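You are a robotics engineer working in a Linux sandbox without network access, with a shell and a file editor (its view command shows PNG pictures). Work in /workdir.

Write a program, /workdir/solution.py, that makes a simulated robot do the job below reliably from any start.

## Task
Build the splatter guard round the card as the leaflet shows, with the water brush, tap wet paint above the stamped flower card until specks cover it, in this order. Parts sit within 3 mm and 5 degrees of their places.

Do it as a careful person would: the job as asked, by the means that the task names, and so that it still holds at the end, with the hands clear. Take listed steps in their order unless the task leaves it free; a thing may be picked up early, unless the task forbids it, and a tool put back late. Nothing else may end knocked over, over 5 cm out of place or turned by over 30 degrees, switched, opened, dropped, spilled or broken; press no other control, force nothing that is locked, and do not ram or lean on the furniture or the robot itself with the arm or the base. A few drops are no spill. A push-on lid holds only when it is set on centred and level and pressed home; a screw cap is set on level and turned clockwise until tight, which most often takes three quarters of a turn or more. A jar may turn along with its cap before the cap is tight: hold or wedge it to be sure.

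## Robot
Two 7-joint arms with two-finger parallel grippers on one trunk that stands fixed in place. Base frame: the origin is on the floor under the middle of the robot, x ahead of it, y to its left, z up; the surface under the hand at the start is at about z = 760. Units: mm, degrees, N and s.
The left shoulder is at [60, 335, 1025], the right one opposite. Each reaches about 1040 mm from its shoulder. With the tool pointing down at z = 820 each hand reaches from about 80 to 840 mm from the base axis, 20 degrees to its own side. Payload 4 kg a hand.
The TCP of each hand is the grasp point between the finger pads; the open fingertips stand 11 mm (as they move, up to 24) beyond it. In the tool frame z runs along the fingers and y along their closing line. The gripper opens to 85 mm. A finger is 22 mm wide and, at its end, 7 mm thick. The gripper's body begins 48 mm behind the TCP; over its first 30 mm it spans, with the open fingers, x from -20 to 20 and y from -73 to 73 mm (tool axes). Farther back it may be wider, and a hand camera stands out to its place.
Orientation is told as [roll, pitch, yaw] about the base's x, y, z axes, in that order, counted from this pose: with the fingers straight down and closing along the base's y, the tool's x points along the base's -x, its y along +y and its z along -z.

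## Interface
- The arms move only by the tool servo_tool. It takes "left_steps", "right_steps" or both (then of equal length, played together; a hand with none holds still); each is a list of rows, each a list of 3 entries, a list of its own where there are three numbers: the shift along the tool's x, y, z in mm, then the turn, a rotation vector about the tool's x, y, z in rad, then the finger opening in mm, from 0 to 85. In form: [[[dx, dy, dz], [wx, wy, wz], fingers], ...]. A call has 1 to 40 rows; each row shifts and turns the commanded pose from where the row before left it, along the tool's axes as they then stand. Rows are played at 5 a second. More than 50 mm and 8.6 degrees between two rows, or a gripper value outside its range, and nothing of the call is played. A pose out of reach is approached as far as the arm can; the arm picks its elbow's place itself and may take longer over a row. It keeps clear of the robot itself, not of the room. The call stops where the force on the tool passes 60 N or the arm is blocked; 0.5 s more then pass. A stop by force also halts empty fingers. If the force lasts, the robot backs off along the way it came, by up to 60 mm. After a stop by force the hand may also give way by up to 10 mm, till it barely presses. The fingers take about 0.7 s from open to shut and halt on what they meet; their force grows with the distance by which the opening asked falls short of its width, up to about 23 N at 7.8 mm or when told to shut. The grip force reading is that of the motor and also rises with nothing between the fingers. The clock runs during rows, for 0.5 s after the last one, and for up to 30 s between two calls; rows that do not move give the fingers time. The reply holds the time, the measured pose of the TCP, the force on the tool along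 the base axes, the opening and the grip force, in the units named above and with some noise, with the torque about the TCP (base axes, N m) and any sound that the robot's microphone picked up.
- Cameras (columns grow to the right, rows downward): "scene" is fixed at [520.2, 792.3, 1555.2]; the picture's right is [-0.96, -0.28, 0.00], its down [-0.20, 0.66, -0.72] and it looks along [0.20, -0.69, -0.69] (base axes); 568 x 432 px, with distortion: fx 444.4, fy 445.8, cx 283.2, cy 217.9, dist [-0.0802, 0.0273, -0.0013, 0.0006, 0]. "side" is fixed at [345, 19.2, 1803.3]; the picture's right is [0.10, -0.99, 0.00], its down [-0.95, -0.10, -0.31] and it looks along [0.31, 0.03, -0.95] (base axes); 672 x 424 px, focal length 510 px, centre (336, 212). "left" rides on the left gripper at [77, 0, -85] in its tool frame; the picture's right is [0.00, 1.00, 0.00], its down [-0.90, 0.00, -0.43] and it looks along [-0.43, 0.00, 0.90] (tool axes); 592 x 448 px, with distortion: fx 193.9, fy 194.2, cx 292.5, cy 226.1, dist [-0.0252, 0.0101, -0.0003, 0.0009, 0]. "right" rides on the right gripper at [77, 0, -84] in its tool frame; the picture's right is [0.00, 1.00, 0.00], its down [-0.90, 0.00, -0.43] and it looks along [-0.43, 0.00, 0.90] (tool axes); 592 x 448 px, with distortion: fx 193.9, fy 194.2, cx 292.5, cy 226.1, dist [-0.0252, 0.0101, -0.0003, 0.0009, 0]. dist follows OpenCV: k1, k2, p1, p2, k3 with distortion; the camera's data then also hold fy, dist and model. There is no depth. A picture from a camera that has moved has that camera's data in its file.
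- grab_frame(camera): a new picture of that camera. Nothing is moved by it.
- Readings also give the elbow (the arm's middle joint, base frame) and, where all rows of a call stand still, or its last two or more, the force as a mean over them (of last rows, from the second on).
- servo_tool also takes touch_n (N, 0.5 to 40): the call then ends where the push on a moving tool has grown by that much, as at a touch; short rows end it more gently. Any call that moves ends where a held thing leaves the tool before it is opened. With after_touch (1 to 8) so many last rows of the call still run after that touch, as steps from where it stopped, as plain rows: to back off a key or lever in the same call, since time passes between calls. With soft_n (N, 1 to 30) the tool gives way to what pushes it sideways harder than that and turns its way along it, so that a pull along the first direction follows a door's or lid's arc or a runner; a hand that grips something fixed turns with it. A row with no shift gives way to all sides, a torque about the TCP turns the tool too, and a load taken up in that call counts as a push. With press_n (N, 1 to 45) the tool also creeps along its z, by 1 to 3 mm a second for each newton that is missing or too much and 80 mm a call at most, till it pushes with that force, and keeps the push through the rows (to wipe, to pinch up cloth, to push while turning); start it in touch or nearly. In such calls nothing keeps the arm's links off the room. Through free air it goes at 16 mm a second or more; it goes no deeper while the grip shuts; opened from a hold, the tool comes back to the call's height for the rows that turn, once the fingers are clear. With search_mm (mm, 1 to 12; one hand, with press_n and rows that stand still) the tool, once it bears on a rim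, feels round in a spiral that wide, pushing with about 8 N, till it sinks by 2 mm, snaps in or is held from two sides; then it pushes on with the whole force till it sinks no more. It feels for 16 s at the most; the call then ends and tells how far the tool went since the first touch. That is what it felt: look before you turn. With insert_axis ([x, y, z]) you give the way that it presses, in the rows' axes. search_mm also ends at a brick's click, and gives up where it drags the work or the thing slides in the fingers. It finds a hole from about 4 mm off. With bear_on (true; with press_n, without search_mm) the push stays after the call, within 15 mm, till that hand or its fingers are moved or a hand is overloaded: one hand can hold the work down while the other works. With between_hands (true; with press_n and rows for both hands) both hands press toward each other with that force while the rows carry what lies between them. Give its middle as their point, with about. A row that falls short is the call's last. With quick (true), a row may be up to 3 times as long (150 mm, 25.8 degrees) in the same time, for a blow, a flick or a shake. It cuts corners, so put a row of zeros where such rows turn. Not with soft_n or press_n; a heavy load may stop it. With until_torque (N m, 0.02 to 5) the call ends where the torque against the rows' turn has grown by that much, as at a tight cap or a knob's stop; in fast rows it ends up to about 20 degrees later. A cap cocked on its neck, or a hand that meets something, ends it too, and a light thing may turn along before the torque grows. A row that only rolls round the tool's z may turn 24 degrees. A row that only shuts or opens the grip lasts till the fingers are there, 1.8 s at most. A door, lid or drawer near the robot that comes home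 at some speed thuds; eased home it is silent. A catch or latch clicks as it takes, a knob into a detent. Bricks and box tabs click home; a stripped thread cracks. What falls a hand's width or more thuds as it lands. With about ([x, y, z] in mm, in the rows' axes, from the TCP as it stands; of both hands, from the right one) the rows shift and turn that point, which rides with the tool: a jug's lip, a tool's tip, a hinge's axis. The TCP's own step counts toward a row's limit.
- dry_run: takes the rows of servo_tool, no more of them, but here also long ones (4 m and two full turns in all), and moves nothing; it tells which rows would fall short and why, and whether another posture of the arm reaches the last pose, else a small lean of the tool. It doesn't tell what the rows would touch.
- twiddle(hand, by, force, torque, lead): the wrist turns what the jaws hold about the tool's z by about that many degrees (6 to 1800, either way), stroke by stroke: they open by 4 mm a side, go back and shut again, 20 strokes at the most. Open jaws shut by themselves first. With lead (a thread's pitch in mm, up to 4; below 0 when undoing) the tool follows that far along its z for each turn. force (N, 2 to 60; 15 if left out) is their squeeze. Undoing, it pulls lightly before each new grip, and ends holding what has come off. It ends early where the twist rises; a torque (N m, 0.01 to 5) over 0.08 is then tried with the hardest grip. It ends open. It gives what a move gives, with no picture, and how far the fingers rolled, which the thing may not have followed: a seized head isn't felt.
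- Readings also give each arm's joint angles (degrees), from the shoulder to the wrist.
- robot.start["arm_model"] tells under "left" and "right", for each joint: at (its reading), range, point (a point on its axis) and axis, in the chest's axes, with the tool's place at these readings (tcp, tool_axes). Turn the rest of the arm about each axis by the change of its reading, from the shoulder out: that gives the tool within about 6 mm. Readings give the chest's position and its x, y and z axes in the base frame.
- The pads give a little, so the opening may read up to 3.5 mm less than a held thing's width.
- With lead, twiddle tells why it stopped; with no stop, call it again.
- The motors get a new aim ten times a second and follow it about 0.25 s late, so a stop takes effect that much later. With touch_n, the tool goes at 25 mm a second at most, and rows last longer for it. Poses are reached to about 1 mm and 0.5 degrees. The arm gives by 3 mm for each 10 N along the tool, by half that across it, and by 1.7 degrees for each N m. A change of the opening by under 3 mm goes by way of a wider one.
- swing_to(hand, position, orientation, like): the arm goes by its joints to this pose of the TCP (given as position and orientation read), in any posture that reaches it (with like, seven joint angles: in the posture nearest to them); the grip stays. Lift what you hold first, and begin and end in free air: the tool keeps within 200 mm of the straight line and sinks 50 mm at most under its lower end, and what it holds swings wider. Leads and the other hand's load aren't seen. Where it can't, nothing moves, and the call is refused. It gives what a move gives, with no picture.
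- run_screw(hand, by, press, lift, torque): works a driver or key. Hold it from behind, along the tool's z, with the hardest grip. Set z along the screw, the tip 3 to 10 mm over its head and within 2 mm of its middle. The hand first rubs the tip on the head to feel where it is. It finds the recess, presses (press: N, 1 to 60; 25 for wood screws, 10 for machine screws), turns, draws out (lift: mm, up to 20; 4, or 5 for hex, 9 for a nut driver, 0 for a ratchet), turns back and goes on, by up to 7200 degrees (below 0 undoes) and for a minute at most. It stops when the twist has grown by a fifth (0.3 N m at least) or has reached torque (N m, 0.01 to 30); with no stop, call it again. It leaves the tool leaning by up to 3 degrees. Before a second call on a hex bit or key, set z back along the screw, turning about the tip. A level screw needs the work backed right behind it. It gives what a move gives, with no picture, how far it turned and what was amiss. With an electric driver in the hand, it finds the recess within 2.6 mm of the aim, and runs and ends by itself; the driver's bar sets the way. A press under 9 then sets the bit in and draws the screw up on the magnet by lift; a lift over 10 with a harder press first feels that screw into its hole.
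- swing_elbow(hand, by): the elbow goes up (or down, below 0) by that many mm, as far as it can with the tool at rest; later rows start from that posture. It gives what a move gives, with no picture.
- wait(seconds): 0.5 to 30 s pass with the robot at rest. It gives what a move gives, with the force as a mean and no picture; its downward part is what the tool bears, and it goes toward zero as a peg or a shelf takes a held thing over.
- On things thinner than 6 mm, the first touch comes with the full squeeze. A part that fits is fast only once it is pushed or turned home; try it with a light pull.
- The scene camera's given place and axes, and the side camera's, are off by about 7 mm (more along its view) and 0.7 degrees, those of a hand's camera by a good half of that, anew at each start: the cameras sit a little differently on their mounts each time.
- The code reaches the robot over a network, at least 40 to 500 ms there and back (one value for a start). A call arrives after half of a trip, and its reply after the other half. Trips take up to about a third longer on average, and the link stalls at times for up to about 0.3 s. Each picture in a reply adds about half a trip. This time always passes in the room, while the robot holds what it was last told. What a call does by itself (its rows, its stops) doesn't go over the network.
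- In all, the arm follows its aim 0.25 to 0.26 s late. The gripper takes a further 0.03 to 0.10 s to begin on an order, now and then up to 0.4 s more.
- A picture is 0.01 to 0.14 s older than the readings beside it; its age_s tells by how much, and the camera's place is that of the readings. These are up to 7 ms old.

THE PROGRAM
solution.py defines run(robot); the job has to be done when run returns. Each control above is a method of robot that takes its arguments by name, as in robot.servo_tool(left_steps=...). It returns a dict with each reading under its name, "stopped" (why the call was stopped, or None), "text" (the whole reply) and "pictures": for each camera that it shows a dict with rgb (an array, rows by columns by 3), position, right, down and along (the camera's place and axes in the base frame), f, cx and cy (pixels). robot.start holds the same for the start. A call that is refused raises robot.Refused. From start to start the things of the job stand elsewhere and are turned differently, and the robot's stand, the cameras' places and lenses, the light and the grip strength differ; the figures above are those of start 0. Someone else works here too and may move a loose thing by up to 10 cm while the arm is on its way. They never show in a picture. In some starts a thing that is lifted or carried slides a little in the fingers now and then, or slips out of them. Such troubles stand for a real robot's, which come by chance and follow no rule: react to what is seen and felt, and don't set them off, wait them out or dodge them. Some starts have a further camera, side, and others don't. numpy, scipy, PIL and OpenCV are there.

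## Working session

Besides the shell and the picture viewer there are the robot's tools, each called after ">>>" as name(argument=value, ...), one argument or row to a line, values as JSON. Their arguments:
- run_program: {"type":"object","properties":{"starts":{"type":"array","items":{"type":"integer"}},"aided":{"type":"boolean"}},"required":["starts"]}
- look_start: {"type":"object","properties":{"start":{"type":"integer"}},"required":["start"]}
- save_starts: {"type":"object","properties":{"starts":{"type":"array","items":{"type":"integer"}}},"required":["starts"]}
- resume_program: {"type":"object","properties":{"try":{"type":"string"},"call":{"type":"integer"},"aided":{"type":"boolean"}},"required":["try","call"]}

Start 0 reads:
t: 0.0
left_position: [489.5, 236.3, 1039.6]
left_orientation: [0.0, 0.0, 0.0]
left_force: [1.0, 0.3, 0.1]
left_torque: [0.0, -0.04, 0.01]
left_gripper_width: 85.1
left_finger_force: 0.0
left_joint angles: [-3.7, 20.3, -22.8, 84.5, 7.9, 76.7, 160.4]
left_elbow: [205.3, 345.6, 1423.4]
right_position: [480.2, -254.4, 1027.0]
right_orientation: [0.0, 0.0, 0.0]
right_force: [-0.1, 0.3, 0.2]
right_torque: [0.0, -0.02, 0.0]
right_gripper_width: 85.3
right_finger_force: 0.0
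right_joint angles: [-32.2, 32.9, -70.1, 87.7, 31.2, 81.2, 140.3]
right_elbow: [241.4, -457.1, 1379.5]
chest position: [0.1, 0.0, 1024.7]
chest axes: [[1.0, -0.0002, 0.0], [0.0002, 1.0, 0.0], [0.0, 0.0, 1.0]]
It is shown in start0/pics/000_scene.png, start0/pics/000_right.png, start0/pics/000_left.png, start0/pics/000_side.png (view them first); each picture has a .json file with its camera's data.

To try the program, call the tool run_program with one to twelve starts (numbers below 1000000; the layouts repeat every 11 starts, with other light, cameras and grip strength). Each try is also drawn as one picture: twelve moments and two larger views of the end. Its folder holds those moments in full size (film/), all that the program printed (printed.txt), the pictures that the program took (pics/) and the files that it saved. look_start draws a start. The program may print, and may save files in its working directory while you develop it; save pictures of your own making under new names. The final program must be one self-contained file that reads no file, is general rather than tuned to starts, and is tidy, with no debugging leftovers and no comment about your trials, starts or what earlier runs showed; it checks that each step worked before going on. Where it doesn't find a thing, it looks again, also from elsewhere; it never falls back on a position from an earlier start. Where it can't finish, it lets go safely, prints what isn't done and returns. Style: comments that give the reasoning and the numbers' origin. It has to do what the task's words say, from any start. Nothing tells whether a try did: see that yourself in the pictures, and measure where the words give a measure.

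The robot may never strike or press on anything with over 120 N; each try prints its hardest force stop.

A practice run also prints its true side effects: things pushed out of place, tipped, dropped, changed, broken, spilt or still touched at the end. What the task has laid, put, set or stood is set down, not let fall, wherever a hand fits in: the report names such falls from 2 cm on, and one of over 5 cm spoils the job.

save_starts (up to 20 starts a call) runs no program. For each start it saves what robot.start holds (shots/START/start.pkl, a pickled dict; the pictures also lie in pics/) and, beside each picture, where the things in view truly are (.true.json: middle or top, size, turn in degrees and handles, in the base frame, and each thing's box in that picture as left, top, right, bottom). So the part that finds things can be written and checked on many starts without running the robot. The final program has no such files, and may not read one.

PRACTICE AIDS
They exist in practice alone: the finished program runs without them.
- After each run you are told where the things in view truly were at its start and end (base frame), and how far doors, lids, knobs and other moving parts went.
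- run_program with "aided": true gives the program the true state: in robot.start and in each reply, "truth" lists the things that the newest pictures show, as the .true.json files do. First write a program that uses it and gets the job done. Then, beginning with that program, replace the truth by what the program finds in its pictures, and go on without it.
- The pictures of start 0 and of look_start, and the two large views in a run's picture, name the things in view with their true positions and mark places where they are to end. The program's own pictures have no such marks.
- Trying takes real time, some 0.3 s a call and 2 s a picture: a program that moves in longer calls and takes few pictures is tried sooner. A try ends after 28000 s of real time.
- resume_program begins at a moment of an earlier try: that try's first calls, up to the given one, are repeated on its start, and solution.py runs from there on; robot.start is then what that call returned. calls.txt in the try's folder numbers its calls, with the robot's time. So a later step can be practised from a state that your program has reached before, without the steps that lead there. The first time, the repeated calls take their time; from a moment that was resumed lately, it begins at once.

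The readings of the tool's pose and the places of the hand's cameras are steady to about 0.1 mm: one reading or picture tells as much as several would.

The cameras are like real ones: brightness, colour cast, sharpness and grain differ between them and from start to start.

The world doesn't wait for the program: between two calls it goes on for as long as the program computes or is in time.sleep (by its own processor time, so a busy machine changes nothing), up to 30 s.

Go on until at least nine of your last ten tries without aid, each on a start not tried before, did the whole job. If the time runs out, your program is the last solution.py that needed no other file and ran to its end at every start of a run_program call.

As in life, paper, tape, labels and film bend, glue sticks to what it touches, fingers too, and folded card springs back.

```bash
cd /workdir; ls -laR . | head -50; cat start0/pics/*.json; nproc; free -g; python3 -c "import cv2, scipy, numpy; print(cv2.__version__, scipy.__version__, numpy.__version__)"
```

```text
.:
total 16
drwxr-xr-x  4 agent agent 4096 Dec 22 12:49 .
drwxr-xr-x 22 root  root  4096 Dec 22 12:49 ..
drwxr-xr-x  2 agent agent 4096 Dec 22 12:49 pics
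drwxr-xr-x  3 agent agent 4096 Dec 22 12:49 start0

./pics:
total 8
drwxr-xr-x 2 agent agent 4096 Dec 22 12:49 .
drwxr-xr-x 4 agent agent 4096 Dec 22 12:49 ..

./start0:
total 12
drwxr-xr-x 3 agent agent 4096 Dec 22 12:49 .
drwxr-xr-x 4 agent agent 4096 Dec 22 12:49 ..
drwxr-xr-x 2 agent agent 4096 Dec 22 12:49 pics

./start0/pics:
total 1392
drwxr-xr-x 2 agent agent   4096 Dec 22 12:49 .
drwxr-xr-x 3 agent agent   4096 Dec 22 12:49 ..
-rw-r--r-- 1 agent agent    274 Jan  1  1970 000_left.json
-rw-r--r-- 1 agent agent 330197 Jan  1  1970 000_left.png
-rw-r--r-- 1 agent agent    275 Jan  1  1970 000_right.json
-rw-r--r-- 1 agent agent 318767 Jan  1  1970 000_right.png
-rw-r--r-- 1 agent agent    274 Jan  1  1970 000_scene.json
-rw-r--r-- 1 agent agent 332474 Jan  1  1970 000_scene.png
-rw-r--r-- 1 agent agent    194 Jan  1  1970 000_side.json
-rw-r--r-- 1 agent agent 411700 Jan  1  1970 000_side.png
{"position": [412.6, 236.3, 1124.1], "right": [-0.0005, 1.0, -0.0015], "down": [0.9021, 0.0011, 0.4315], "along": [0.4315, -0.0011, -0.9021], "f": 193.9, "cx": 292.5, "cy": 226.1, "fy": 194.2, "dist": [-0.0252, 0.0101, -0.0003, 0.0009, 0], "model": "radial", "age_s": 0.018}{"position": [403.7, -253.8, 1113.3], "right": [-0.0002, 1.0, -0.0007], "down": [0.9019, 0.0004, 0.4321], "along": [0.4321, -0.0005, -0.9019], "f": 193.9, "cx": 292.5, "cy": 226.1, "fy": 194.2, "dist": [-0.0252, 0.0101, -0.0003, 0.0009, 0], "model": "radial", "age_s": 0.044}{"position": [520.2, 792.3, 1555.2], "right": [-0.9591, -0.283, 0.0], "down": [-0.1958, 0.6636, -0.722], "along": [0.2043, -0.6924, -0.6919], "f": 444.4, "cx": 283.2, "cy": 217.9, "fy": 445.8, "dist": [-0.0802, 0.0273, -0.0013, 0.0006, 0], "model": "radial", "age_s": 0.023}{"position": [345.0, 19.2, 1803.3], "right": [0.1027, -0.9947, 0.0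], "down": [-0.9459, -0.0976, -0.3095], "along": [0.3078, 0.0318, -0.9509], "f": 509.6, "cx": 336.0, "cy": 212.0, "age_s": 0.05}2
               total        used        free      shared  buff/cache   available
Mem:               3           0           3           0           0           3
Swap:              0           0           0
4.12.0 1.16.1 2.3.5
```

View /workdir/start0/pics/000_scene.png

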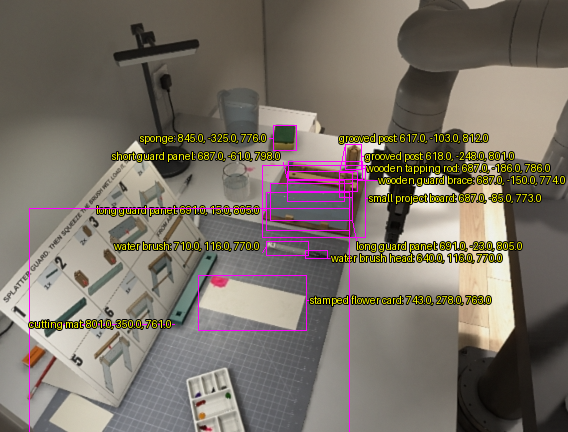

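View /workdir/start0/pics/000_right.png

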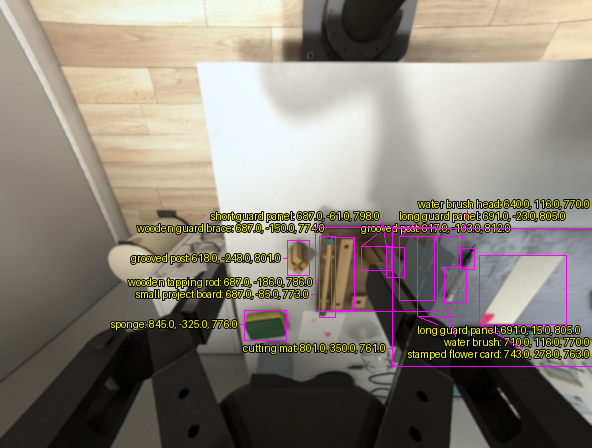

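View /workdir/start0/pics/000_left.png

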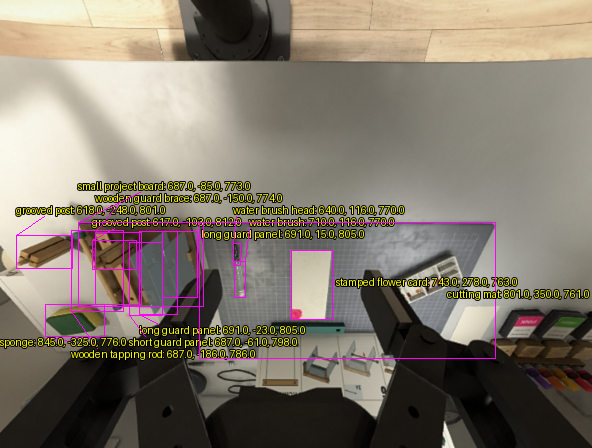

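View /workdir/start0/pics/000_side.png

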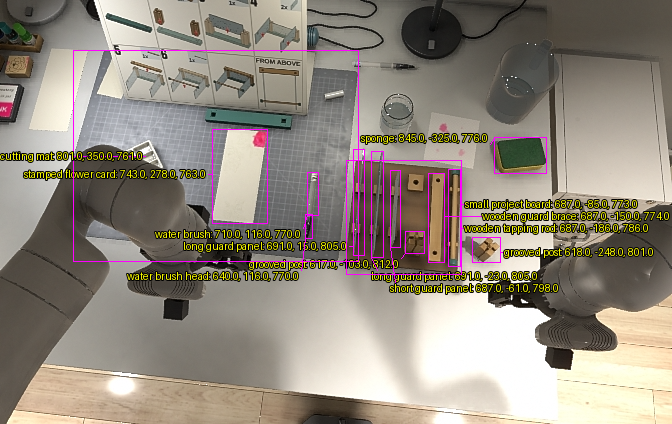

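>>> save_starts(
  starts=[0,1,2,3,4,5,6,7,8,9,10],
)

```text
shots/0: start.pkl, pics/000_scene.true.json, pics/000_right.true.json, pics/000_left.true.json, pics/000_side.true.json
shots/1: start.pkl, pics/000_scene.true.json, pics/000_right.true.json, pics/000_left.true.json, pics/000_side.true.json
shots/2: start.pkl, pics/000_scene.true.json, pics/000_right.true.json, pics/000_left.true.json, pics/000_side.true.json
shots/3: start.pkl, pics/000_scene.true.json, pics/000_right.true.json, pics/000_left.true.json, pics/000_side.true.json
shots/4: start.pkl, pics/000_scene.true.json, pics/000_right.true.json, pics/000_left.true.json, pics/000_side.true.json
shots/5: start.pkl, pics/000_scene.true.json, pics/000_right.true.json, pics/000_left.true.json, pics/000_side.true.json
shots/6: start.pkl, pics/000_scene.true.json, pics/000_right.true.json, pics/000_left.true.json, pics/000_side.true.json
shots/7: start.pkl, pics/000_scene.true.json, pics/000_right.true.json, pics/000_left.true.json, pics/000_side.true.json
shots/8: start.pkl, pics/000_scene.true.json, pics/000_right.true.json, pics/000_left.true.json, pics/000_side.true.json
shots/9: start.pkl, pics/000_scene.true.json, pics/000_right.true.json, pics/000_left.true.json, pics/000_side.true.json
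shots/10: start.pkl, pics/000_scene.true.json, pics/000_right.true.json, pics/000_left.true.json, pics/000_side.true.json
```

```bash
cd /workdir; ls shots/0 shots/0/pics; cat shots/0/pics/000_side.true.json; echo; cat shots/0/pics/000_scene.true.json; python3 -c "
import pickle
s=pickle.load(open('shots/0/start.pkl','rb'))
for k,v in s.items():
    if k=='pictures':
        for c,p in v.items(): print(c,{a:(b if a!='rgb' else b.shape) for a,b in p.items()})
    else: print(k,v)
"
```

```text
shots/0:
pics
start.pkl

shots/0/pics:
000_left.json
000_left.png
000_left.true.json
000_right.json
000_right.png
000_right.true.json
000_scene.json
000_scene.png
000_scene.true.json
000_side.json
000_side.png
000_side.true.json
{"time_s": 0.0, "things": [{"name": "grooved post", "centre": [617.0, -103.0, 812.0], "size": [28.0, 28.0, 83.0], "yaw": -90.0, "tilt": 0, "foot_top_z": [771.0, 854.0], "box": [405, 231, 424, 253]}, {"name": "long guard panel", "centre": [691.0, 15.0, 805.0], "size": [208.0, 3.0, 73.0], "yaw": 0.0, "tilt": 0, "foot_top_z": [769.0, 842.0], "box": [353, 149, 364, 255]}, {"name": "grooved post", "centre": [618.0, -248.0, 801.0], "size": [28.0, 28.0, 83.0], "yaw": -38.0, "tilt": 0, "foot_top_z": [760.0, 843.0], "box": [472, 237, 500, 262]}, {"name": "long guard panel", "centre": [691.0, -23.0, 805.0], "size": [208.0, 3.0, 73.0], "yaw": 0.0, "tilt": 0, "foot_top_z": [769.0, 842.0], "box": [371, 151, 383, 257]}, {"name": "short guard panel", "centre": [687.0, -61.0, 798.0], "size": [149.0, 3.0, 59.0], "yaw": 0.0, "tilt": 0, "foot_top_z": [769.0, 828.0], "box": [390, 170, 400, 247]}, {"name": "wooden guard brace", "centre": [687.0, -150.0, 774.0], "size": [194.0, 24.0, 10.0], "yaw": 0.0, "tilt": 0, "foot_top_z": [769.0, 779.0], "box": [428, 173, 444, 262]}, {"name":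 "wooden tapping rod", "centre": [687.0, -186.0, 786.0], "size": [18.0, 18.0, 208.0], "yaw": -90.0, "tilt": 90, "foot_top_z": [776.0, 796.0], "box": [448, 169, 460, 266]}, {"name": "water brush", "centre": [710.0, 116.0, 770.0], "size": [13.0, 13.0, 103.0], "yaw": 90.0, "tilt": 90, "foot_top_z": [762.0, 777.0], "box": [307, 172, 318, 215]}, {"name": "stamped flower card", "centre": [743.0, 278.0, 763.0], "corners": [[852.0, 235.0, 763.0], [851.0, 323.0, 763.0], [635.0, 322.0, 763.0], [636.0, 233.0, 763.0]], "top_z": 763.0, "own_corners": [[635.0, 322.0, 763.0], [636.0, 233.0, 763.0], [852.0, 235.0, 763.0], [851.0, 323.0, 763.0]], "lies_open": 1.0, "box": [212, 129, 267, 223]}, {"name": "water brush head", "centre": [640.0, 116.0, 770.0], "size": [13.0, 13.0, 50.0], "yaw": 90.0, "tilt": 90, "foot_top_z": [763.0, 776.0], "box": [305, 214, 312, 238]}, {"name": "small project board", "centre": [687.0, -85.0, 773.0], "size": [230.0, 230.0, 27.0], "yaw": -90.0, "tilt": 0, "foot_top_z": [760.0, 787.0], "box": [346, 160, 461, 274]}, {"name": "cutting mat", "centre": [801.0, 350.0, 761.0], "size": [610.0, 457.0, 3.0], "yaw": -90.0, "tilt": 0, "foot_top_z": [760.0, 763.0], "box": [73, 50, 358, 261]}, {"name": "sponge", "centre": [845.0, -325.0, 776.0], "corners": [[884.0, -363.0, 763.0], [865.0, -275.0, 763.0], [806.0, -288.0, 763.0], [825.0, -375.0, 789.0]], "top_z": 792.0, "box": [494, 137, 546, 173]}]}
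{"time_s": 0.0, "things": [{"name": "grooved post", "centre": [617.0, -103.0, 812.0], "size": [28.0, 28.0, 83.0], "yaw": -90.0, "tilt": 0, "foot_top_z": [771.0, 854.0], "box": [339, 172, 352, 197]}, {"name": "long guard panel", "centre": [691.0, 15.0, 805.0], "size": [208.0, 3.0, 73.0], "yaw": 0.0, "tilt": 0, "foot_top_z": [769.0, 842.0], "box": [266, 192, 349, 230]}, {"name": "grooved post", "centre": [618.0, -248.0, 801.0], "size": [28.0, 28.0, 83.0], "yaw": -38.0, "tilt": 0, "foot_top_z": [760.0, 843.0], "box": [345, 144, 361, 169]}, {"name": "long guard panel", "centre": [691.0, -23.0, 805.0], "size": [208.0, 3.0, 73.0], "yaw": 0.0, "tilt": 0, "foot_top_z": [769.0, 842.0], "box": [270, 183, 352, 220]}, {"name": "short guard panel", "centre": [687.0, -61.0, 798.0], "size": [149.0, 3.0, 59.0], "yaw": 0.0, "tilt": 0, "foot_top_z": [769.0, 828.0], "box": [287, 180, 344, 201]}, {"name": "wooden guard brace", "centre": [687.0, -150.0, 774.0], "size": [194.0, 24.0, 10.0], "yaw": 0.0, "tilt": 0, "foot_top_z": [769.0, 779.0], "box": [287, 171, 357, 191]}, {"name": "wooden tapping rod", "centre": [687.0, -186.0, 786.0], "size": [18.0, 18.0, 208.0], "yaw": -90.0, "tilt": 90, "foot_top_z": [776.0, 796.0], "box": [288, 161, 362, 179]}, {"name": "water brush", "centre": [710.0, 116.0, 770.0], "size": [13.0, 13.0, 103.0], "yaw": 90.0, "tilt": 90, "foot_top_z": [762.0, 777.0], "box": [266, 241, 308, 255]}, {"name": "stamped flower card", "centre": [743.0, 278.0, 763.0], "corners": [[852.0, 235.0, 763.0], [851.0, 323.0, 763.0], [635.0, 322.0, 763.0], [636.0, 233.0, 763.0]], "top_z": 763.0, "own_corners": [[635.0, 322.0, 763.0], [636.0, 233.0, 763.0], [852.0, 235.0, 763.0], [851.0, 323.0, 763.0]], "lies_open": 1.0, "box": [198, 275, 306, 330]}, {"name": "water brush head", "centre": [640.0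, 116.0, 770.0], "size": [13.0, 13.0, 50.0], "yaw": 90.0, "tilt": 90, "foot_top_z": [763.0, 776.0], "box": [305, 250, 327, 258]}, {"name": "small project board", "centre": [687.0, -85.0, 773.0], "size": [230.0, 230.0, 27.0], "yaw": -90.0, "tilt": 0, "foot_top_z": [760.0, 787.0], "box": [262, 165, 365, 237]}, {"name": "cutting mat", "centre": [801.0, 350.0, 761.0], "size": [610.0, 457.0, 3.0], "yaw": -90.0, "tilt": 0, "foot_top_z": [760.0, 763.0], "box": [29, 208, 349, 442]}, {"name": "sponge", "centre": [845.0, -325.0, 776.0], "corners": [[884.0, -363.0, 763.0], [865.0, -275.0, 763.0], [806.0, -288.0, 763.0], [825.0, -375.0, 789.0]], "top_z": 792.0, "box": [273, 125, 296, 150]}]}stopped None
text t: 0.0
left_position: [489.5, 236.3, 1039.6]
left_orientation: [0.0, 0.0, 0.0]
left_force: [1.0, 0.3, 0.1]
left_torque: [0.0, -0.04, 0.01]
left_gripper_width: 85.1
left_finger_force: 0.0
left_joint angles: [-3.7, 20.3, -22.8, 84.5, 7.9, 76.7, 160.4]
left_elbow: [205.3, 345.6, 1423.4]
right_position: [480.2, -254.4, 1027.0]
right_orientation: [0.0, 0.0, 0.0]
right_force: [-0.1, 0.3, 0.2]
right_torque: [0.0, -0.02, 0.0]
right_gripper_width: 85.3
right_finger_force: 0.0
right_joint angles: [-32.2, 32.9, -70.1, 87.7, 31.2, 81.2, 140.3]
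right_elbow: [241.4, -457.1, 1379.5]
chest position: [0.1, 0.0, 1024.7]
chest axes: [[1.0, -0.0002, 0.0], [0.0002, 1.0, 0.0], [0.0, 0.0, 1.0]]
t 0.0
left_position [489.5, 236.3, 1039.6]
left_orientation [0.0, 0.0, 0.0]
left_force [1.0, 0.3, 0.1]
left_torque [0.0, -0.04, 0.01]
left_gripper_width 85.1
left_finger_force 0.0
left_joint angles [-3.7, 20.3, -22.8, 84.5, 7.9, 76.7, 160.4]
left_elbow [205.3, 345.6, 1423.4]
right_position [480.2, -254.4, 1027.0]
right_orientation [0.0, 0.0, 0.0]
right_force [-0.1, 0.3, 0.2]
right_torque [0.0, -0.02, 0.0]
right_gripper_width 85.3
right_finger_force 0.0
right_joint angles [-32.2, 32.9, -70.1, 87.7, 31.2, 81.2, 140.3]
right_elbow [241.4, -457.1, 1379.5]
chest position [0.1, 0.0, 1024.7]
chest axes [[1.0, -0.0002, 0.0], [0.0002, 1.0, 0.0], [0.0, 0.0, 1.0]]
scene {'position': array([ 520.2,  792.3, 1555.2]), 'right': array([-0.9591, -0.283 ,  0.    ]), 'down': array([-0.1958,  0.6636, -0.722 ]), 'along': array([ 0.2043, -0.6924, -0.6919]), 'f': 444.4, 'cx': 283.2, 'cy': 217.9, 'fy': 445.8, 'dist': array([-0.0802,  0.0273, -0.0013,  0.0006,  0.    ]), 'model': 'radial', 'age_s': 0.023, 'rgb': (432, 568, 3)}
right {'position': array([ 403.7, -253.8, 1113.3]), 'right': array([-2.e-04,  1.e+00, -7.e-04]), 'down': array([9.019e-01, 4.000e-04, 4.321e-01]), 'along': array([ 4.321e-01, -5.000e-04, -9.019e-01]), 'f': 193.9, 'cx': 292.5, 'cy': 226.1, 'fy': 194.2, 'dist': array([-0.0252,  0.0101, -0.0003,  0.0009,  0.    ]), 'model': 'radial', 'age_s': 0.044, 'rgb': (448, 592, 3)}
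left {'position': array([ 412.6,  236.3, 1124.1]), 'right': array([-5.0e-04,  1.0e+00, -1.5e-03]), 'down': array([0.9021, 0.0011, 0.4315]), 'along': array([ 0.4315, -0.0011, -0.9021]), 'f': 193.9, 'cx': 292.5, 'cy': 226.1, 'fy': 194.2, 'dist': array([-0.0252,  0.0101, -0.0003,  0.0009,  0.    ]), 'model': 'radial', 'age_s': 0.018, 'rgb': (448, 592, 3)}
side {'position': array([ 345. ,   19.2, 1803.3]), 'right': array([ 0.1027, -0.9947,  0.    ]), 'down': array([-0.9459, -0.0976, -0.3095]), 'along': array([ 0.3078,  0.0318, -0.9509]), 'f': 509.6, 'cx': 336.0, 'cy': 212.0, 'age_s': 0.05, 'rgb': (424, 672, 3)}
arm_model {'left': {'at': [-3.74, 20.3, -22.76, 84.53, 7.91, 76.74, 160.45], 'range': [[-175.0, 175.0], [-126.0, 126.0], [-175.0, 175.0], [2.0, 145.0], [-175.0, 175.0], [-117.0, 117.0], [-175.0, 175.0]], 'point': [[60.0, 330.0, -128.4], [59.7, 335.4, 0.0], [132.1, 346.5, 197.3], [203.0, 345.2, 395.5], [392.2, 271.3, 348.6], [489.3, 236.6, 324.3], [489.3, 236.4, 156.9]], 'axis': [[0.0, 0.0, -1.0], [-0.0653, 0.9979, 0.0], [0.3462, 0.0226, 0.9379], [0.3019, 0.9439, -0.1342], [0.9172, -0.3259, -0.229], [0.3348, 0.9423, -0.0003], [0.0002, -0.0003, -1.0]], 'slides': [False, False, False, False, False, False, False], 'tcp': [489.3, 236.3, 14.8], 'tool_axes': [[-1.0, 0.0001, -0.0002], [0.0001, 1.0, -0.0003], [0.0002, -0.0003, -1.0]]}, 'right': {'at': [-32.25, 32.94, -70.07, 87.75, 31.16, 81.2, 140.33], 'range': [[-175.0, 175.0], [-126.0, 126.0], [-175.0, 175.0], [2.0, 145.0], [-175.0, 175.0], [-117.0, 117.0], [-175.0, 175.0]], 'point': [[60.0, -330.0, -128.4], [57.1, -334.5, 0.0], [150.5, -401.0, 176.6], [244.1, -457.5, 356.4], [399.7, -321.6, 327.9], [480.2, -254.7, 311.8], [480.2, -254.5, 144.3]], 'axis': [[0.0, 0.0, 1.0], [0.5336, 0.8457, 0.0], [-0.4599, 0.2902, -0.8392],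 [-0.4853, 0.7093, 0.5112], [-0.7611, -0.6305, 0.1522], [-0.6379, 0.7701, -0.0002], [-0.0007, -0.0003, 1.0]], 'slides': [False, False, False, False, False, False, False], 'tcp': [480.3, -254.4, 2.3], 'tool_axes': [[-1.0, 0.0006, -0.0007], [0.0006, 1.0, 0.0003], [0.0007, 0.0003, -1.0]]}}
```

```bash
cd /workdir; mkdir -p dev view; cat > dev/truths.py <<'E'
import json,glob,sys
for s in range(11):
    d={}
    for f in sorted(glob.glob(f'shots/{s}/pics/*.true.json')):
        for t in json.load(open(f))['things']:
            d[(t['name'],tuple(t['centre']))]=t
    print('---',s)
    for k,t in sorted(d.items()):
        print('  ',t['name'],t['centre'],t.get('size'),t.get('yaw'),t.get('tilt'),t.get('foot_top_z'),t.get('own_corners',''))
E
python3 dev/truths.py
python3 -c "
import cv2,numpy as np
for cam in ['side','scene']:
  ims=[cv2.imread(f'shots/{s}/pics/000_{cam}.png') for s in range(11)]
  print([i.shape for i in ims])
  ims=[cv2.resize(i,(672,int(i.shape[0]*672/i.shape[1]))) for i in ims]
  ims=[np.pad(i,((0,max(0,520-i.shape[0])),(0,0),(0,0)))[:520] for i in ims]
  ims.append(ims[0]*0)
  cv2.imwrite(f'view/all_{cam}.png',np.vstack([np.hstack(ims[i*3:i*3+3]) for i in range(4)]))
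"
```

```text
--- 0
   cutting mat [801.0, 350.0, 761.0] [610.0, 457.0, 3.0] -90.0 0 [760.0, 763.0] 
   grooved post [617.0, -103.0, 812.0] [28.0, 28.0, 83.0] -90.0 0 [771.0, 854.0] 
   grooved post [618.0, -248.0, 801.0] [28.0, 28.0, 83.0] -38.0 0 [760.0, 843.0] 
   long guard panel [691.0, -23.0, 805.0] [208.0, 3.0, 73.0] 0.0 0 [769.0, 842.0] 
   long guard panel [691.0, 15.0, 805.0] [208.0, 3.0, 73.0] 0.0 0 [769.0, 842.0] 
   short guard panel [687.0, -61.0, 798.0] [149.0, 3.0, 59.0] 0.0 0 [769.0, 828.0] 
   small project board [687.0, -85.0, 773.0] [230.0, 230.0, 27.0] -90.0 0 [760.0, 787.0] 
   sponge [845.0, -325.0, 776.0] None None None None 
   stamped flower card [743.0, 278.0, 763.0] None None None None [[635.0, 322.0, 763.0], [636.0, 233.0, 763.0], [852.0, 235.0, 763.0], [851.0, 323.0, 763.0]]
   water brush [710.0, 116.0, 770.0] [13.0, 13.0, 103.0] 90.0 90 [762.0, 777.0] 
   water brush head [640.0, 116.0, 770.0] [13.0, 13.0, 50.0] 90.0 90 [763.0, 776.0] 
   wooden guard brace [687.0, -150.0, 774.0] [194.0, 24.0, 10.0] 0.0 0 [769.0, 779.0] 
   wooden tapping rod [687.0, -186.0, 786.0] [18.0, 18.0, 208.0] -90.0 90 [776.0, 796.0] 
--- 1
   grooved post [607.0, -244.0, 801.0] [28.0, 28.0, 83.0] 145.0 0 [760.0, 843.0] 
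   grooved post [741.0, -101.0, 774.0] [28.0, 28.0, 83.0] -85.0 90 [760.0, 788.0] 
   long guard panel [595.0, -30.0, 805.0] [208.0, 3.0, 73.0] 0.0 0 [769.0, 842.0] 
   long guard panel [596.0, 8.0, 805.0] [208.0, 3.0, 73.0] 0.0 0 [769.0, 842.0] 
   paper towel [775.0, -180.0, 760.0] None None None None [[721.0, -119.0, 760.0], [710.0, -229.0, 760.0], [829.0, -241.0, 760.0], [840.0, -132.0, 760.0]]
   rinse jar [800.0, -50.0, 801.0] [70.0, 70.0, 82.0] -90.0 0 [760.0, 842.0] 
   short guard panel [591.0, -68.0, 798.0] [149.0, 3.0, 59.0] 0.0 0 [769.0, 828.0] 
   small project board [591.0, -92.0, 773.0] [230.0, 230.0, 27.0] -90.0 0 [760.0, 787.0] 
   sponge [745.0, -325.0, 776.0] None None None None 
   stamped flower card [643.0, 278.0, 763.0] None None None None [[535.0, 322.0, 763.0], [536.0, 233.0, 763.0], [752.0, 235.0, 763.0], [751.0, 323.0, 763.0]]
   water brush [610.0, 116.0, 770.0] [13.0, 13.0, 103.0] 90.0 90 [762.0, 777.0] 
   water brush head [540.0, 116.0, 770.0] [13.0, 13.0, 50.0] 90.0 90 [763.0, 776.0] 
   water jug [890.0, -310.0, 832.0] [173.0, 120.0, 145.0] -30.0 0 [760.0, 905.0] 
   wooden guard brace [591.0, -158.0, 774.0] [194.0, 24.0, 10.0] 0.0 0 [769.0, 779.0] 
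   wooden tapping rod [591.0, -193.0, 786.0] [18.0, 18.0, 208.0] -90.0 90 [776.0, 796.0] 
--- 2
   cutting mat [751.0, 250.0, 761.0] [610.0, 457.0, 3.0] -90.0 0 [760.0, 763.0] 
   grooved post [470.0, -250.0, 778.0] [28.0, 28.0, 83.0] 117.0 90 [760.0, 796.0] 
   grooved post [603.0, -244.0, 783.0] [28.0, 28.0, 83.0] -79.0 90 [769.0, 797.0] 
   long guard panel [625.0, -131.0, 805.0] [208.0, 3.0, 73.0] -1.0 0 [769.0, 842.0] 
   long guard panel [625.0, -93.0, 805.0] [208.0, 3.0, 73.0] -1.0 0 [769.0, 842.0] 
   paper towel [825.0, -280.0, 760.0] None None None None [[771.0, -219.0, 760.0], [760.0, -329.0, 760.0], [879.0, -341.0, 760.0], [890.0, -232.0, 760.0]]
   short guard panel [620.0, -169.0, 798.0] [149.0, 3.0, 59.0] -1.0 0 [769.0, 828.0] 
   small project board [620.0, -193.0, 773.0] [230.0, 230.0, 27.0] -91.0 0 [760.0, 787.0] 
   sponge [795.0, -425.0, 776.0] None None None None 
   stamped flower card [693.0, 178.0, 763.0] None None None None [[585.0, 222.0, 763.0], [586.0, 133.0, 763.0], [802.0, 135.0, 763.0], [801.0, 223.0, 763.0]]
   water brush [660.0, 16.0, 770.0] [13.0, 13.0, 103.0] 90.0 90 [762.0, 777.0] 
   water brush head [590.0, 16.0, 770.0] [13.0, 13.0, 50.0] 90.0 90 [763.0, 776.0] 
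   wooden guard brace [618.0, -405.0, 765.0] [194.0, 24.0, 10.0] 169.0 0 [760.0, 770.0] 
   wooden tapping rod [619.0, -293.0, 786.0] [18.0, 18.0, 208.0] -91.0 90 [774.0, 798.0] 
--- 3
   cutting mat [701.0, 250.0, 761.0] [610.0, 457.0, 3.0] -90.0 0 [760.0, 763.0] 
   grooved post [608.0, -352.0, 801.0] [28.0, 28.0, 83.0] -80.0 0 [760.0, 843.0] 
   grooved post [653.0, -344.0, 801.0] [28.0, 28.0, 83.0] 88.0 0 [760.0, 843.0] 
   long guard panel [591.0, -123.0, 805.0] [208.0, 3.0, 73.0] 0.0 0 [769.0, 842.0] 
   long guard panel [591.0, -85.0, 805.0] [208.0, 3.0, 73.0] 0.0 0 [769.0, 842.0] 
   paper towel [775.0, -280.0, 760.0] None None None None [[721.0, -219.0, 760.0], [710.0, -329.0, 760.0], [829.0, -341.0, 760.0], [840.0, -232.0, 760.0]]
   rinse jar [800.0, -150.0, 801.0] [70.0, 70.0, 82.0] -90.0 0 [760.0, 842.0] 
   short guard panel [587.0, -161.0, 798.0] [149.0, 3.0, 59.0] 0.0 0 [769.0, 828.0] 
   small project board [587.0, -185.0, 773.0] [230.0, 230.0, 27.0] -90.0 0 [760.0, 787.0] 
   sponge [745.0, -425.0, 776.0] None None None None 
   stamped flower card [643.0, 178.0, 763.0] None None None None [[535.0, 222.0, 763.0], [536.0, 133.0, 763.0], [752.0, 135.0, 763.0], [751.0, 223.0, 763.0]]
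   water brush [610.0, 16.0, 770.0] [13.0, 13.0, 103.0] 90.0 90 [762.0, 777.0] 
   water brush head [540.0, 16.0, 770.0] [13.0, 13.0, 50.0] 90.0 90 [763.0, 776.0] 
   wooden guard brace [587.0, -250.0, 774.0] [194.0, 24.0, 10.0] 0.0 0 [769.0, 779.0] 
   wooden tapping rod [587.0, -286.0, 786.0] [18.0, 18.0, 208.0] -90.0 90 [776.0, 796.0] 
--- 4
   grooved post [552.0, -289.0, 801.0] [28.0, 28.0, 83.0] -176.0 0 [760.0, 843.0] 
   grooved post [628.0, -324.0, 801.0] [28.0, 28.0, 83.0] 136.0 0 [760.0, 843.0] 
   long guard panel [627.0, -79.0, 805.0] [208.0, 3.0, 73.0] 0.0 0 [769.0, 842.0] 
   long guard panel [627.0, -41.0, 805.0] [208.0, 3.0, 73.0] 0.0 0 [769.0, 842.0] 
   paper towel [825.0, -230.0, 760.0] None None None None [[771.0, -169.0, 760.0], [760.0, -279.0, 760.0], [879.0, -291.0, 760.0], [890.0, -182.0, 760.0]]
   short guard panel [623.0, -117.0, 798.0] [149.0, 3.0, 59.0] 0.0 0 [769.0, 828.0] 
   small project board [623.0, -141.0, 773.0] [230.0, 230.0, 27.0] -90.0 0 [760.0, 787.0] 
   sponge [795.0, -375.0, 776.0] None None None None 
   stamped flower card [693.0, 228.0, 763.0] None None None None [[585.0, 272.0, 763.0], [586.0, 183.0, 763.0], [802.0, 185.0, 763.0], [801.0, 273.0, 763.0]]
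   water brush [660.0, 66.0, 770.0] [13.0, 13.0, 103.0] 90.0 90 [762.0, 777.0] 
   water brush head [590.0, 66.0, 770.0] [13.0, 13.0, 50.0] 90.0 90 [763.0, 776.0] 
   wooden guard brace [622.0, -206.0, 774.0] [194.0, 24.0, 10.0] 0.0 0 [769.0, 779.0] 
   wooden tapping rod [622.0, -241.0, 786.0] [18.0, 18.0, 208.0] -90.0 90 [776.0, 796.0] 
--- 5
   black lamp head [905.0, -8.0, 1188.0] None None None None 
   brush cover [856.0, 44.0, 771.0] [16.0, 16.0, 44.0] 20.0 90 [761.0, 780.0] 
   cutting mat [701.0, 300.0, 761.0] [610.0, 457.0, 3.0] -90.0 0 [760.0, 763.0] 
   green guard rail [776.0, 229.0, 770.0] [194.0, 28.0, 14.0] -90.0 0 [763.0, 777.0] 
   grooved post [562.0, -167.0, 810.0] [28.0, 28.0, 83.0] 177.0 0 [769.0, 852.0] 
   grooved post [663.0, -213.0, 796.0] [28.0, 28.0, 83.0] -179.0 63 [764.0, 828.0] 
   long guard panel [591.0, -73.0, 805.0] [208.0, 3.0, 73.0] 0.0 0 [769.0, 842.0] 
   long guard panel [591.0, -35.0, 805.0] [208.0, 3.0, 73.0] 0.0 0 [769.0, 842.0] 
   rinse jar [800.0, -100.0, 801.0] [70.0, 70.0, 82.0] -90.0 0 [760.0, 842.0] 
   short guard panel [587.0, -111.0, 798.0] [149.0, 3.0, 59.0] 0.0 0 [769.0, 828.0] 
   small project board [587.0, -135.0, 773.0] [230.0, 230.0, 27.0] -90.0 0 [760.0, 787.0] 
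   stamped flower card [643.0, 228.0, 763.0] None None None None [[535.0, 272.0, 763.0], [536.0, 183.0, 763.0], [752.0, 185.0, 763.0], [751.0, 273.0, 763.0]]
   water brush [610.0, 66.0, 770.0] [13.0, 13.0, 103.0] 90.0 90 [762.0, 777.0] 
   water brush head [540.0, 66.0, 770.0] [13.0, 13.0, 50.0] 90.0 90 [763.0, 776.0] 
   wooden guard brace [551.0, -308.0, 765.0] [194.0, 24.0, 10.0] 176.0 0 [760.0, 770.0] 
   wooden tapping rod [587.0, -235.0, 786.0] [18.0, 18.0, 208.0] -90.0 90 [776.0, 796.0] 
--- 6
   cutting mat [701.0, 300.0, 761.0] [610.0, 457.0, 3.0] -90.0 0 [760.0, 763.0] 
   grooved post [547.0, -291.0, 801.0] [28.0, 28.0, 83.0] -94.0 0 [760.0, 843.0] 
   grooved post [567.0, -150.0, 810.0] [28.0, 28.0, 83.0] -134.0 0 [769.0, 852.0] 
   long guard panel [587.0, -76.0, 805.0] [208.0, 3.0, 73.0] -1.0 0 [769.0, 842.0] 
   long guard panel [588.0, -38.0, 805.0] [208.0, 3.0, 73.0] -1.0 0 [769.0, 842.0] 
   short guard panel [582.0, -114.0, 798.0] [149.0, 3.0, 59.0] -1.0 0 [769.0, 828.0] 
   small project board [582.0, -138.0, 773.0] [230.0, 230.0, 27.0] -91.0 0 [760.0, 787.0] 
   sponge [745.0, -375.0, 776.0] None None None None 
   stamped flower card [643.0, 228.0, 763.0] None None None None [[535.0, 272.0, 763.0], [536.0, 183.0, 763.0], [752.0, 185.0, 763.0], [751.0, 273.0, 763.0]]
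   water brush [610.0, 66.0, 770.0] [13.0, 13.0, 103.0] 90.0 90 [762.0, 777.0] 
   water brush head [540.0, 66.0, 770.0] [13.0, 13.0, 50.0] 90.0 90 [763.0, 776.0] 
   wooden guard brace [580.0, -203.0, 774.0] [194.0, 24.0, 10.0] -1.0 0 [769.0, 779.0] 
   wooden tapping rod [580.0, -239.0, 786.0] [18.0, 18.0, 208.0] -91.0 90 [776.0, 796.0] 
--- 7
   grooved post [561.0, -348.0, 801.0] [28.0, 28.0, 83.0] -150.0 0 [760.0, 843.0] 
   grooved post [708.0, -336.0, 801.0] [28.0, 28.0, 83.0] -3.0 0 [760.0, 843.0] 
   long guard panel [641.0, -123.0, 805.0] [208.0, 3.0, 73.0] 0.0 0 [769.0, 842.0] 
   long guard panel [641.0, -85.0, 805.0] [208.0, 3.0, 73.0] 0.0 0 [769.0, 842.0] 
   paper towel [825.0, -280.0, 760.0] None None None None [[771.0, -219.0, 760.0], [760.0, -328.0, 760.0], [879.0, -341.0, 760.0], [890.0, -232.0, 760.0]]
   short guard panel [637.0, -161.0, 798.0] [149.0, 3.0, 59.0] 0.0 0 [769.0, 828.0] 
   small project board [637.0, -185.0, 773.0] [230.0, 230.0, 27.0] -90.0 0 [760.0, 787.0] 
   sponge [795.0, -425.0, 776.0] None None None None 
   stamped flower card [693.0, 179.0, 763.0] None None None None [[585.0, 222.0, 763.0], [586.0, 133.0, 763.0], [802.0, 135.0, 763.0], [801.0, 224.0, 763.0]]
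   water brush [660.0, 16.0, 770.0] [13.0, 13.0, 103.0] 90.0 90 [762.0, 777.0] 
   water brush head [590.0, 16.0, 770.0] [13.0, 13.0, 50.0] 90.0 90 [763.0, 776.0] 
   wooden guard brace [637.0, -250.0, 774.0] [194.0, 24.0, 10.0] 0.0 0 [769.0, 779.0] 
   wooden tapping rod [637.0, -286.0, 786.0] [18.0, 18.0, 208.0] -90.0 90 [776.0, 796.0] 
--- 8
   cutting mat [701.0, 350.0, 761.0] [610.0, 457.0, 3.0] -90.0 0 [760.0, 763.0] 
   green guard rail [776.0, 279.0, 770.0] [194.0, 28.0, 14.0] -90.0 0 [763.0, 777.0] 
   grooved post [520.0, -170.0, 795.0] [28.0, 28.0, 83.0] 9.0 67 [765.0, 825.0] 
   grooved post [669.0, -153.0, 810.0] [28.0, 28.0, 83.0] 10.0 0 [769.0, 852.0] 
   long guard panel [589.0, -37.0, 805.0] [208.0, 3.0, 73.0] -2.0 0 [769.0, 842.0] 
   long guard panel [590.0, 1.0, 805.0] [208.0, 3.0, 73.0] -2.0 0 [769.0, 842.0] 
   porcelain palette [620.0, 535.0, 771.0] [171.0, 81.0, 16.0] -55.0 0 [763.0, 779.0] 
   short guard panel [583.0, -75.0, 798.0] [149.0, 3.0, 59.0] -2.0 0 [769.0, 828.0] 
   small project board [582.0, -99.0, 773.0] [230.0, 230.0, 27.0] -92.0 0 [760.0, 787.0] 
   splatter guard leaflet [884.0, 360.0, 902.0] [420.0, 170.0, 277.0] -90.0 0 [763.0, 1041.0] 
   stamped flower card [643.0, 278.0, 763.0] None None None None [[535.0, 322.0, 763.0], [536.0, 233.0, 763.0], [752.0, 235.0, 763.0], [751.0, 323.0, 763.0]]
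   water brush [610.0, 116.0, 770.0] [13.0, 13.0, 103.0] 90.0 90 [762.0, 777.0] 
   water brush head [540.0, 116.0, 770.0] [13.0, 13.0, 50.0] 90.0 90 [763.0, 776.0] 
   wooden guard brace [536.0, -299.0, 765.0] [194.0, 24.0, 10.0] -6.0 0 [760.0, 770.0] 
   wooden tapping rod [579.0, -199.0, 786.0] [18.0, 18.0, 208.0] -92.0 90 [775.0, 797.0] 
--- 9
   brush cover [856.0, -6.0, 771.0] [16.0, 16.0, 44.0] 20.0 90 [761.0, 780.0] 
   cutting mat [701.0, 250.0, 761.0] [610.0, 457.0, 3.0] -90.0 0 [760.0, 763.0] 
   green guard rail [776.0, 179.0, 770.0] [194.0, 28.0, 14.0] -90.0 0 [763.0, 777.0] 
   grooved post [558.0, -364.0, 801.0] [28.0, 28.0, 83.0] -77.0 0 [760.0, 843.0] 
   grooved post [622.0, -355.0, 801.0] [28.0, 28.0, 83.0] -130.0 0 [760.0, 843.0] 
   long guard panel [586.0, -141.0, 805.0] [208.0, 3.0, 73.0] 0.0 0 [769.0, 842.0] 
   long guard panel [586.0, -103.0, 805.0] [208.0, 3.0, 73.0] 0.0 0 [769.0, 842.0] 
   short guard panel [582.0, -179.0, 798.0] [149.0, 3.0, 59.0] 0.0 0 [769.0, 828.0] 
   small project board [582.0, -203.0, 773.0] [230.0, 230.0, 27.0] -90.0 0 [760.0, 787.0] 
   splatter guard leaflet [884.0, 260.0, 902.0] [420.0, 170.0, 277.0] -90.0 0 [763.0, 1041.0] 
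   sponge [745.0, -425.0, 776.0] None None None None 
   stamped flower card [643.0, 178.0, 763.0] None None None None [[535.0, 222.0, 763.0], [536.0, 133.0, 763.0], [752.0, 135.0, 763.0], [751.0, 223.0, 763.0]]
   water brush [610.0, 16.0, 770.0] [13.0, 13.0, 103.0] 90.0 90 [762.0, 777.0] 
   water brush head [540.0, 16.0, 770.0] [13.0, 13.0, 50.0] 90.0 90 [763.0, 776.0] 
   wooden guard brace [583.0, -268.0, 774.0] [194.0, 24.0, 10.0] 0.0 0 [769.0, 779.0] 
   wooden tapping rod [583.0, -303.0, 786.0] [18.0, 18.0, 208.0] -90.0 90 [776.0, 796.0] 
--- 10
   cutting mat [701.0, 300.0, 761.0] [610.0, 457.0, 3.0] -90.0 0 [760.0, 763.0] 
   grooved post [500.0, -216.0, 799.0] [28.0, 28.0, 83.0] -10.0 54 [763.0, 834.0] 
   grooved post [657.0, -153.0, 812.0] [28.0, 28.0, 83.0] -90.0 0 [771.0, 854.0] 
   long guard panel [591.0, -73.0, 805.0] [208.0, 3.0, 73.0] 0.0 0 [769.0, 842.0] 
   long guard panel [591.0, -35.0, 805.0] [208.0, 3.0, 73.0] 0.0 0 [769.0, 842.0] 
   short guard panel [587.0, -111.0, 798.0] [149.0, 3.0, 59.0] 0.0 0 [769.0, 828.0] 
   small project board [587.0, -135.0, 773.0] [230.0, 230.0, 27.0] -90.0 0 [760.0, 787.0] 
   sponge [745.0, -375.0, 776.0] None None None None 
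   stamped flower card [643.0, 228.0, 763.0] None None None None [[535.0, 272.0, 763.0], [536.0, 183.0, 763.0], [752.0, 185.0, 763.0], [751.0, 273.0, 763.0]]
   water brush [610.0, 66.0, 770.0] [13.0, 13.0, 103.0] 90.0 90 [762.0, 777.0] 
   water brush head [540.0, 66.0, 770.0] [13.0, 13.0, 50.0] 90.0 90 [763.0, 776.0] 
   wooden guard brace [583.0, -355.0, 765.0] [194.0, 24.0, 10.0] -42.0 0 [760.0, 770.0] 
   wooden tapping rod [587.0, -235.0, 786.0] [18.0, 18.0, 208.0] -89.0 90 [776.0, 796.0] 
[(424, 672, 3), (424, 672, 3), (424, 672, 3), (424, 672, 3), (424, 672, 3), (424, 672, 3), (424, 672, 3), (424, 672, 3), (424, 672, 3), (424, 672, 3), (424, 672, 3)]
[(432, 568, 3), (432, 568, 3), (432, 568, 3), (432, 568, 3), (432, 568, 3), (432, 568, 3), (432, 568, 3), (432, 568, 3), (432, 568, 3), (432, 568, 3), (432, 568, 3)]
```

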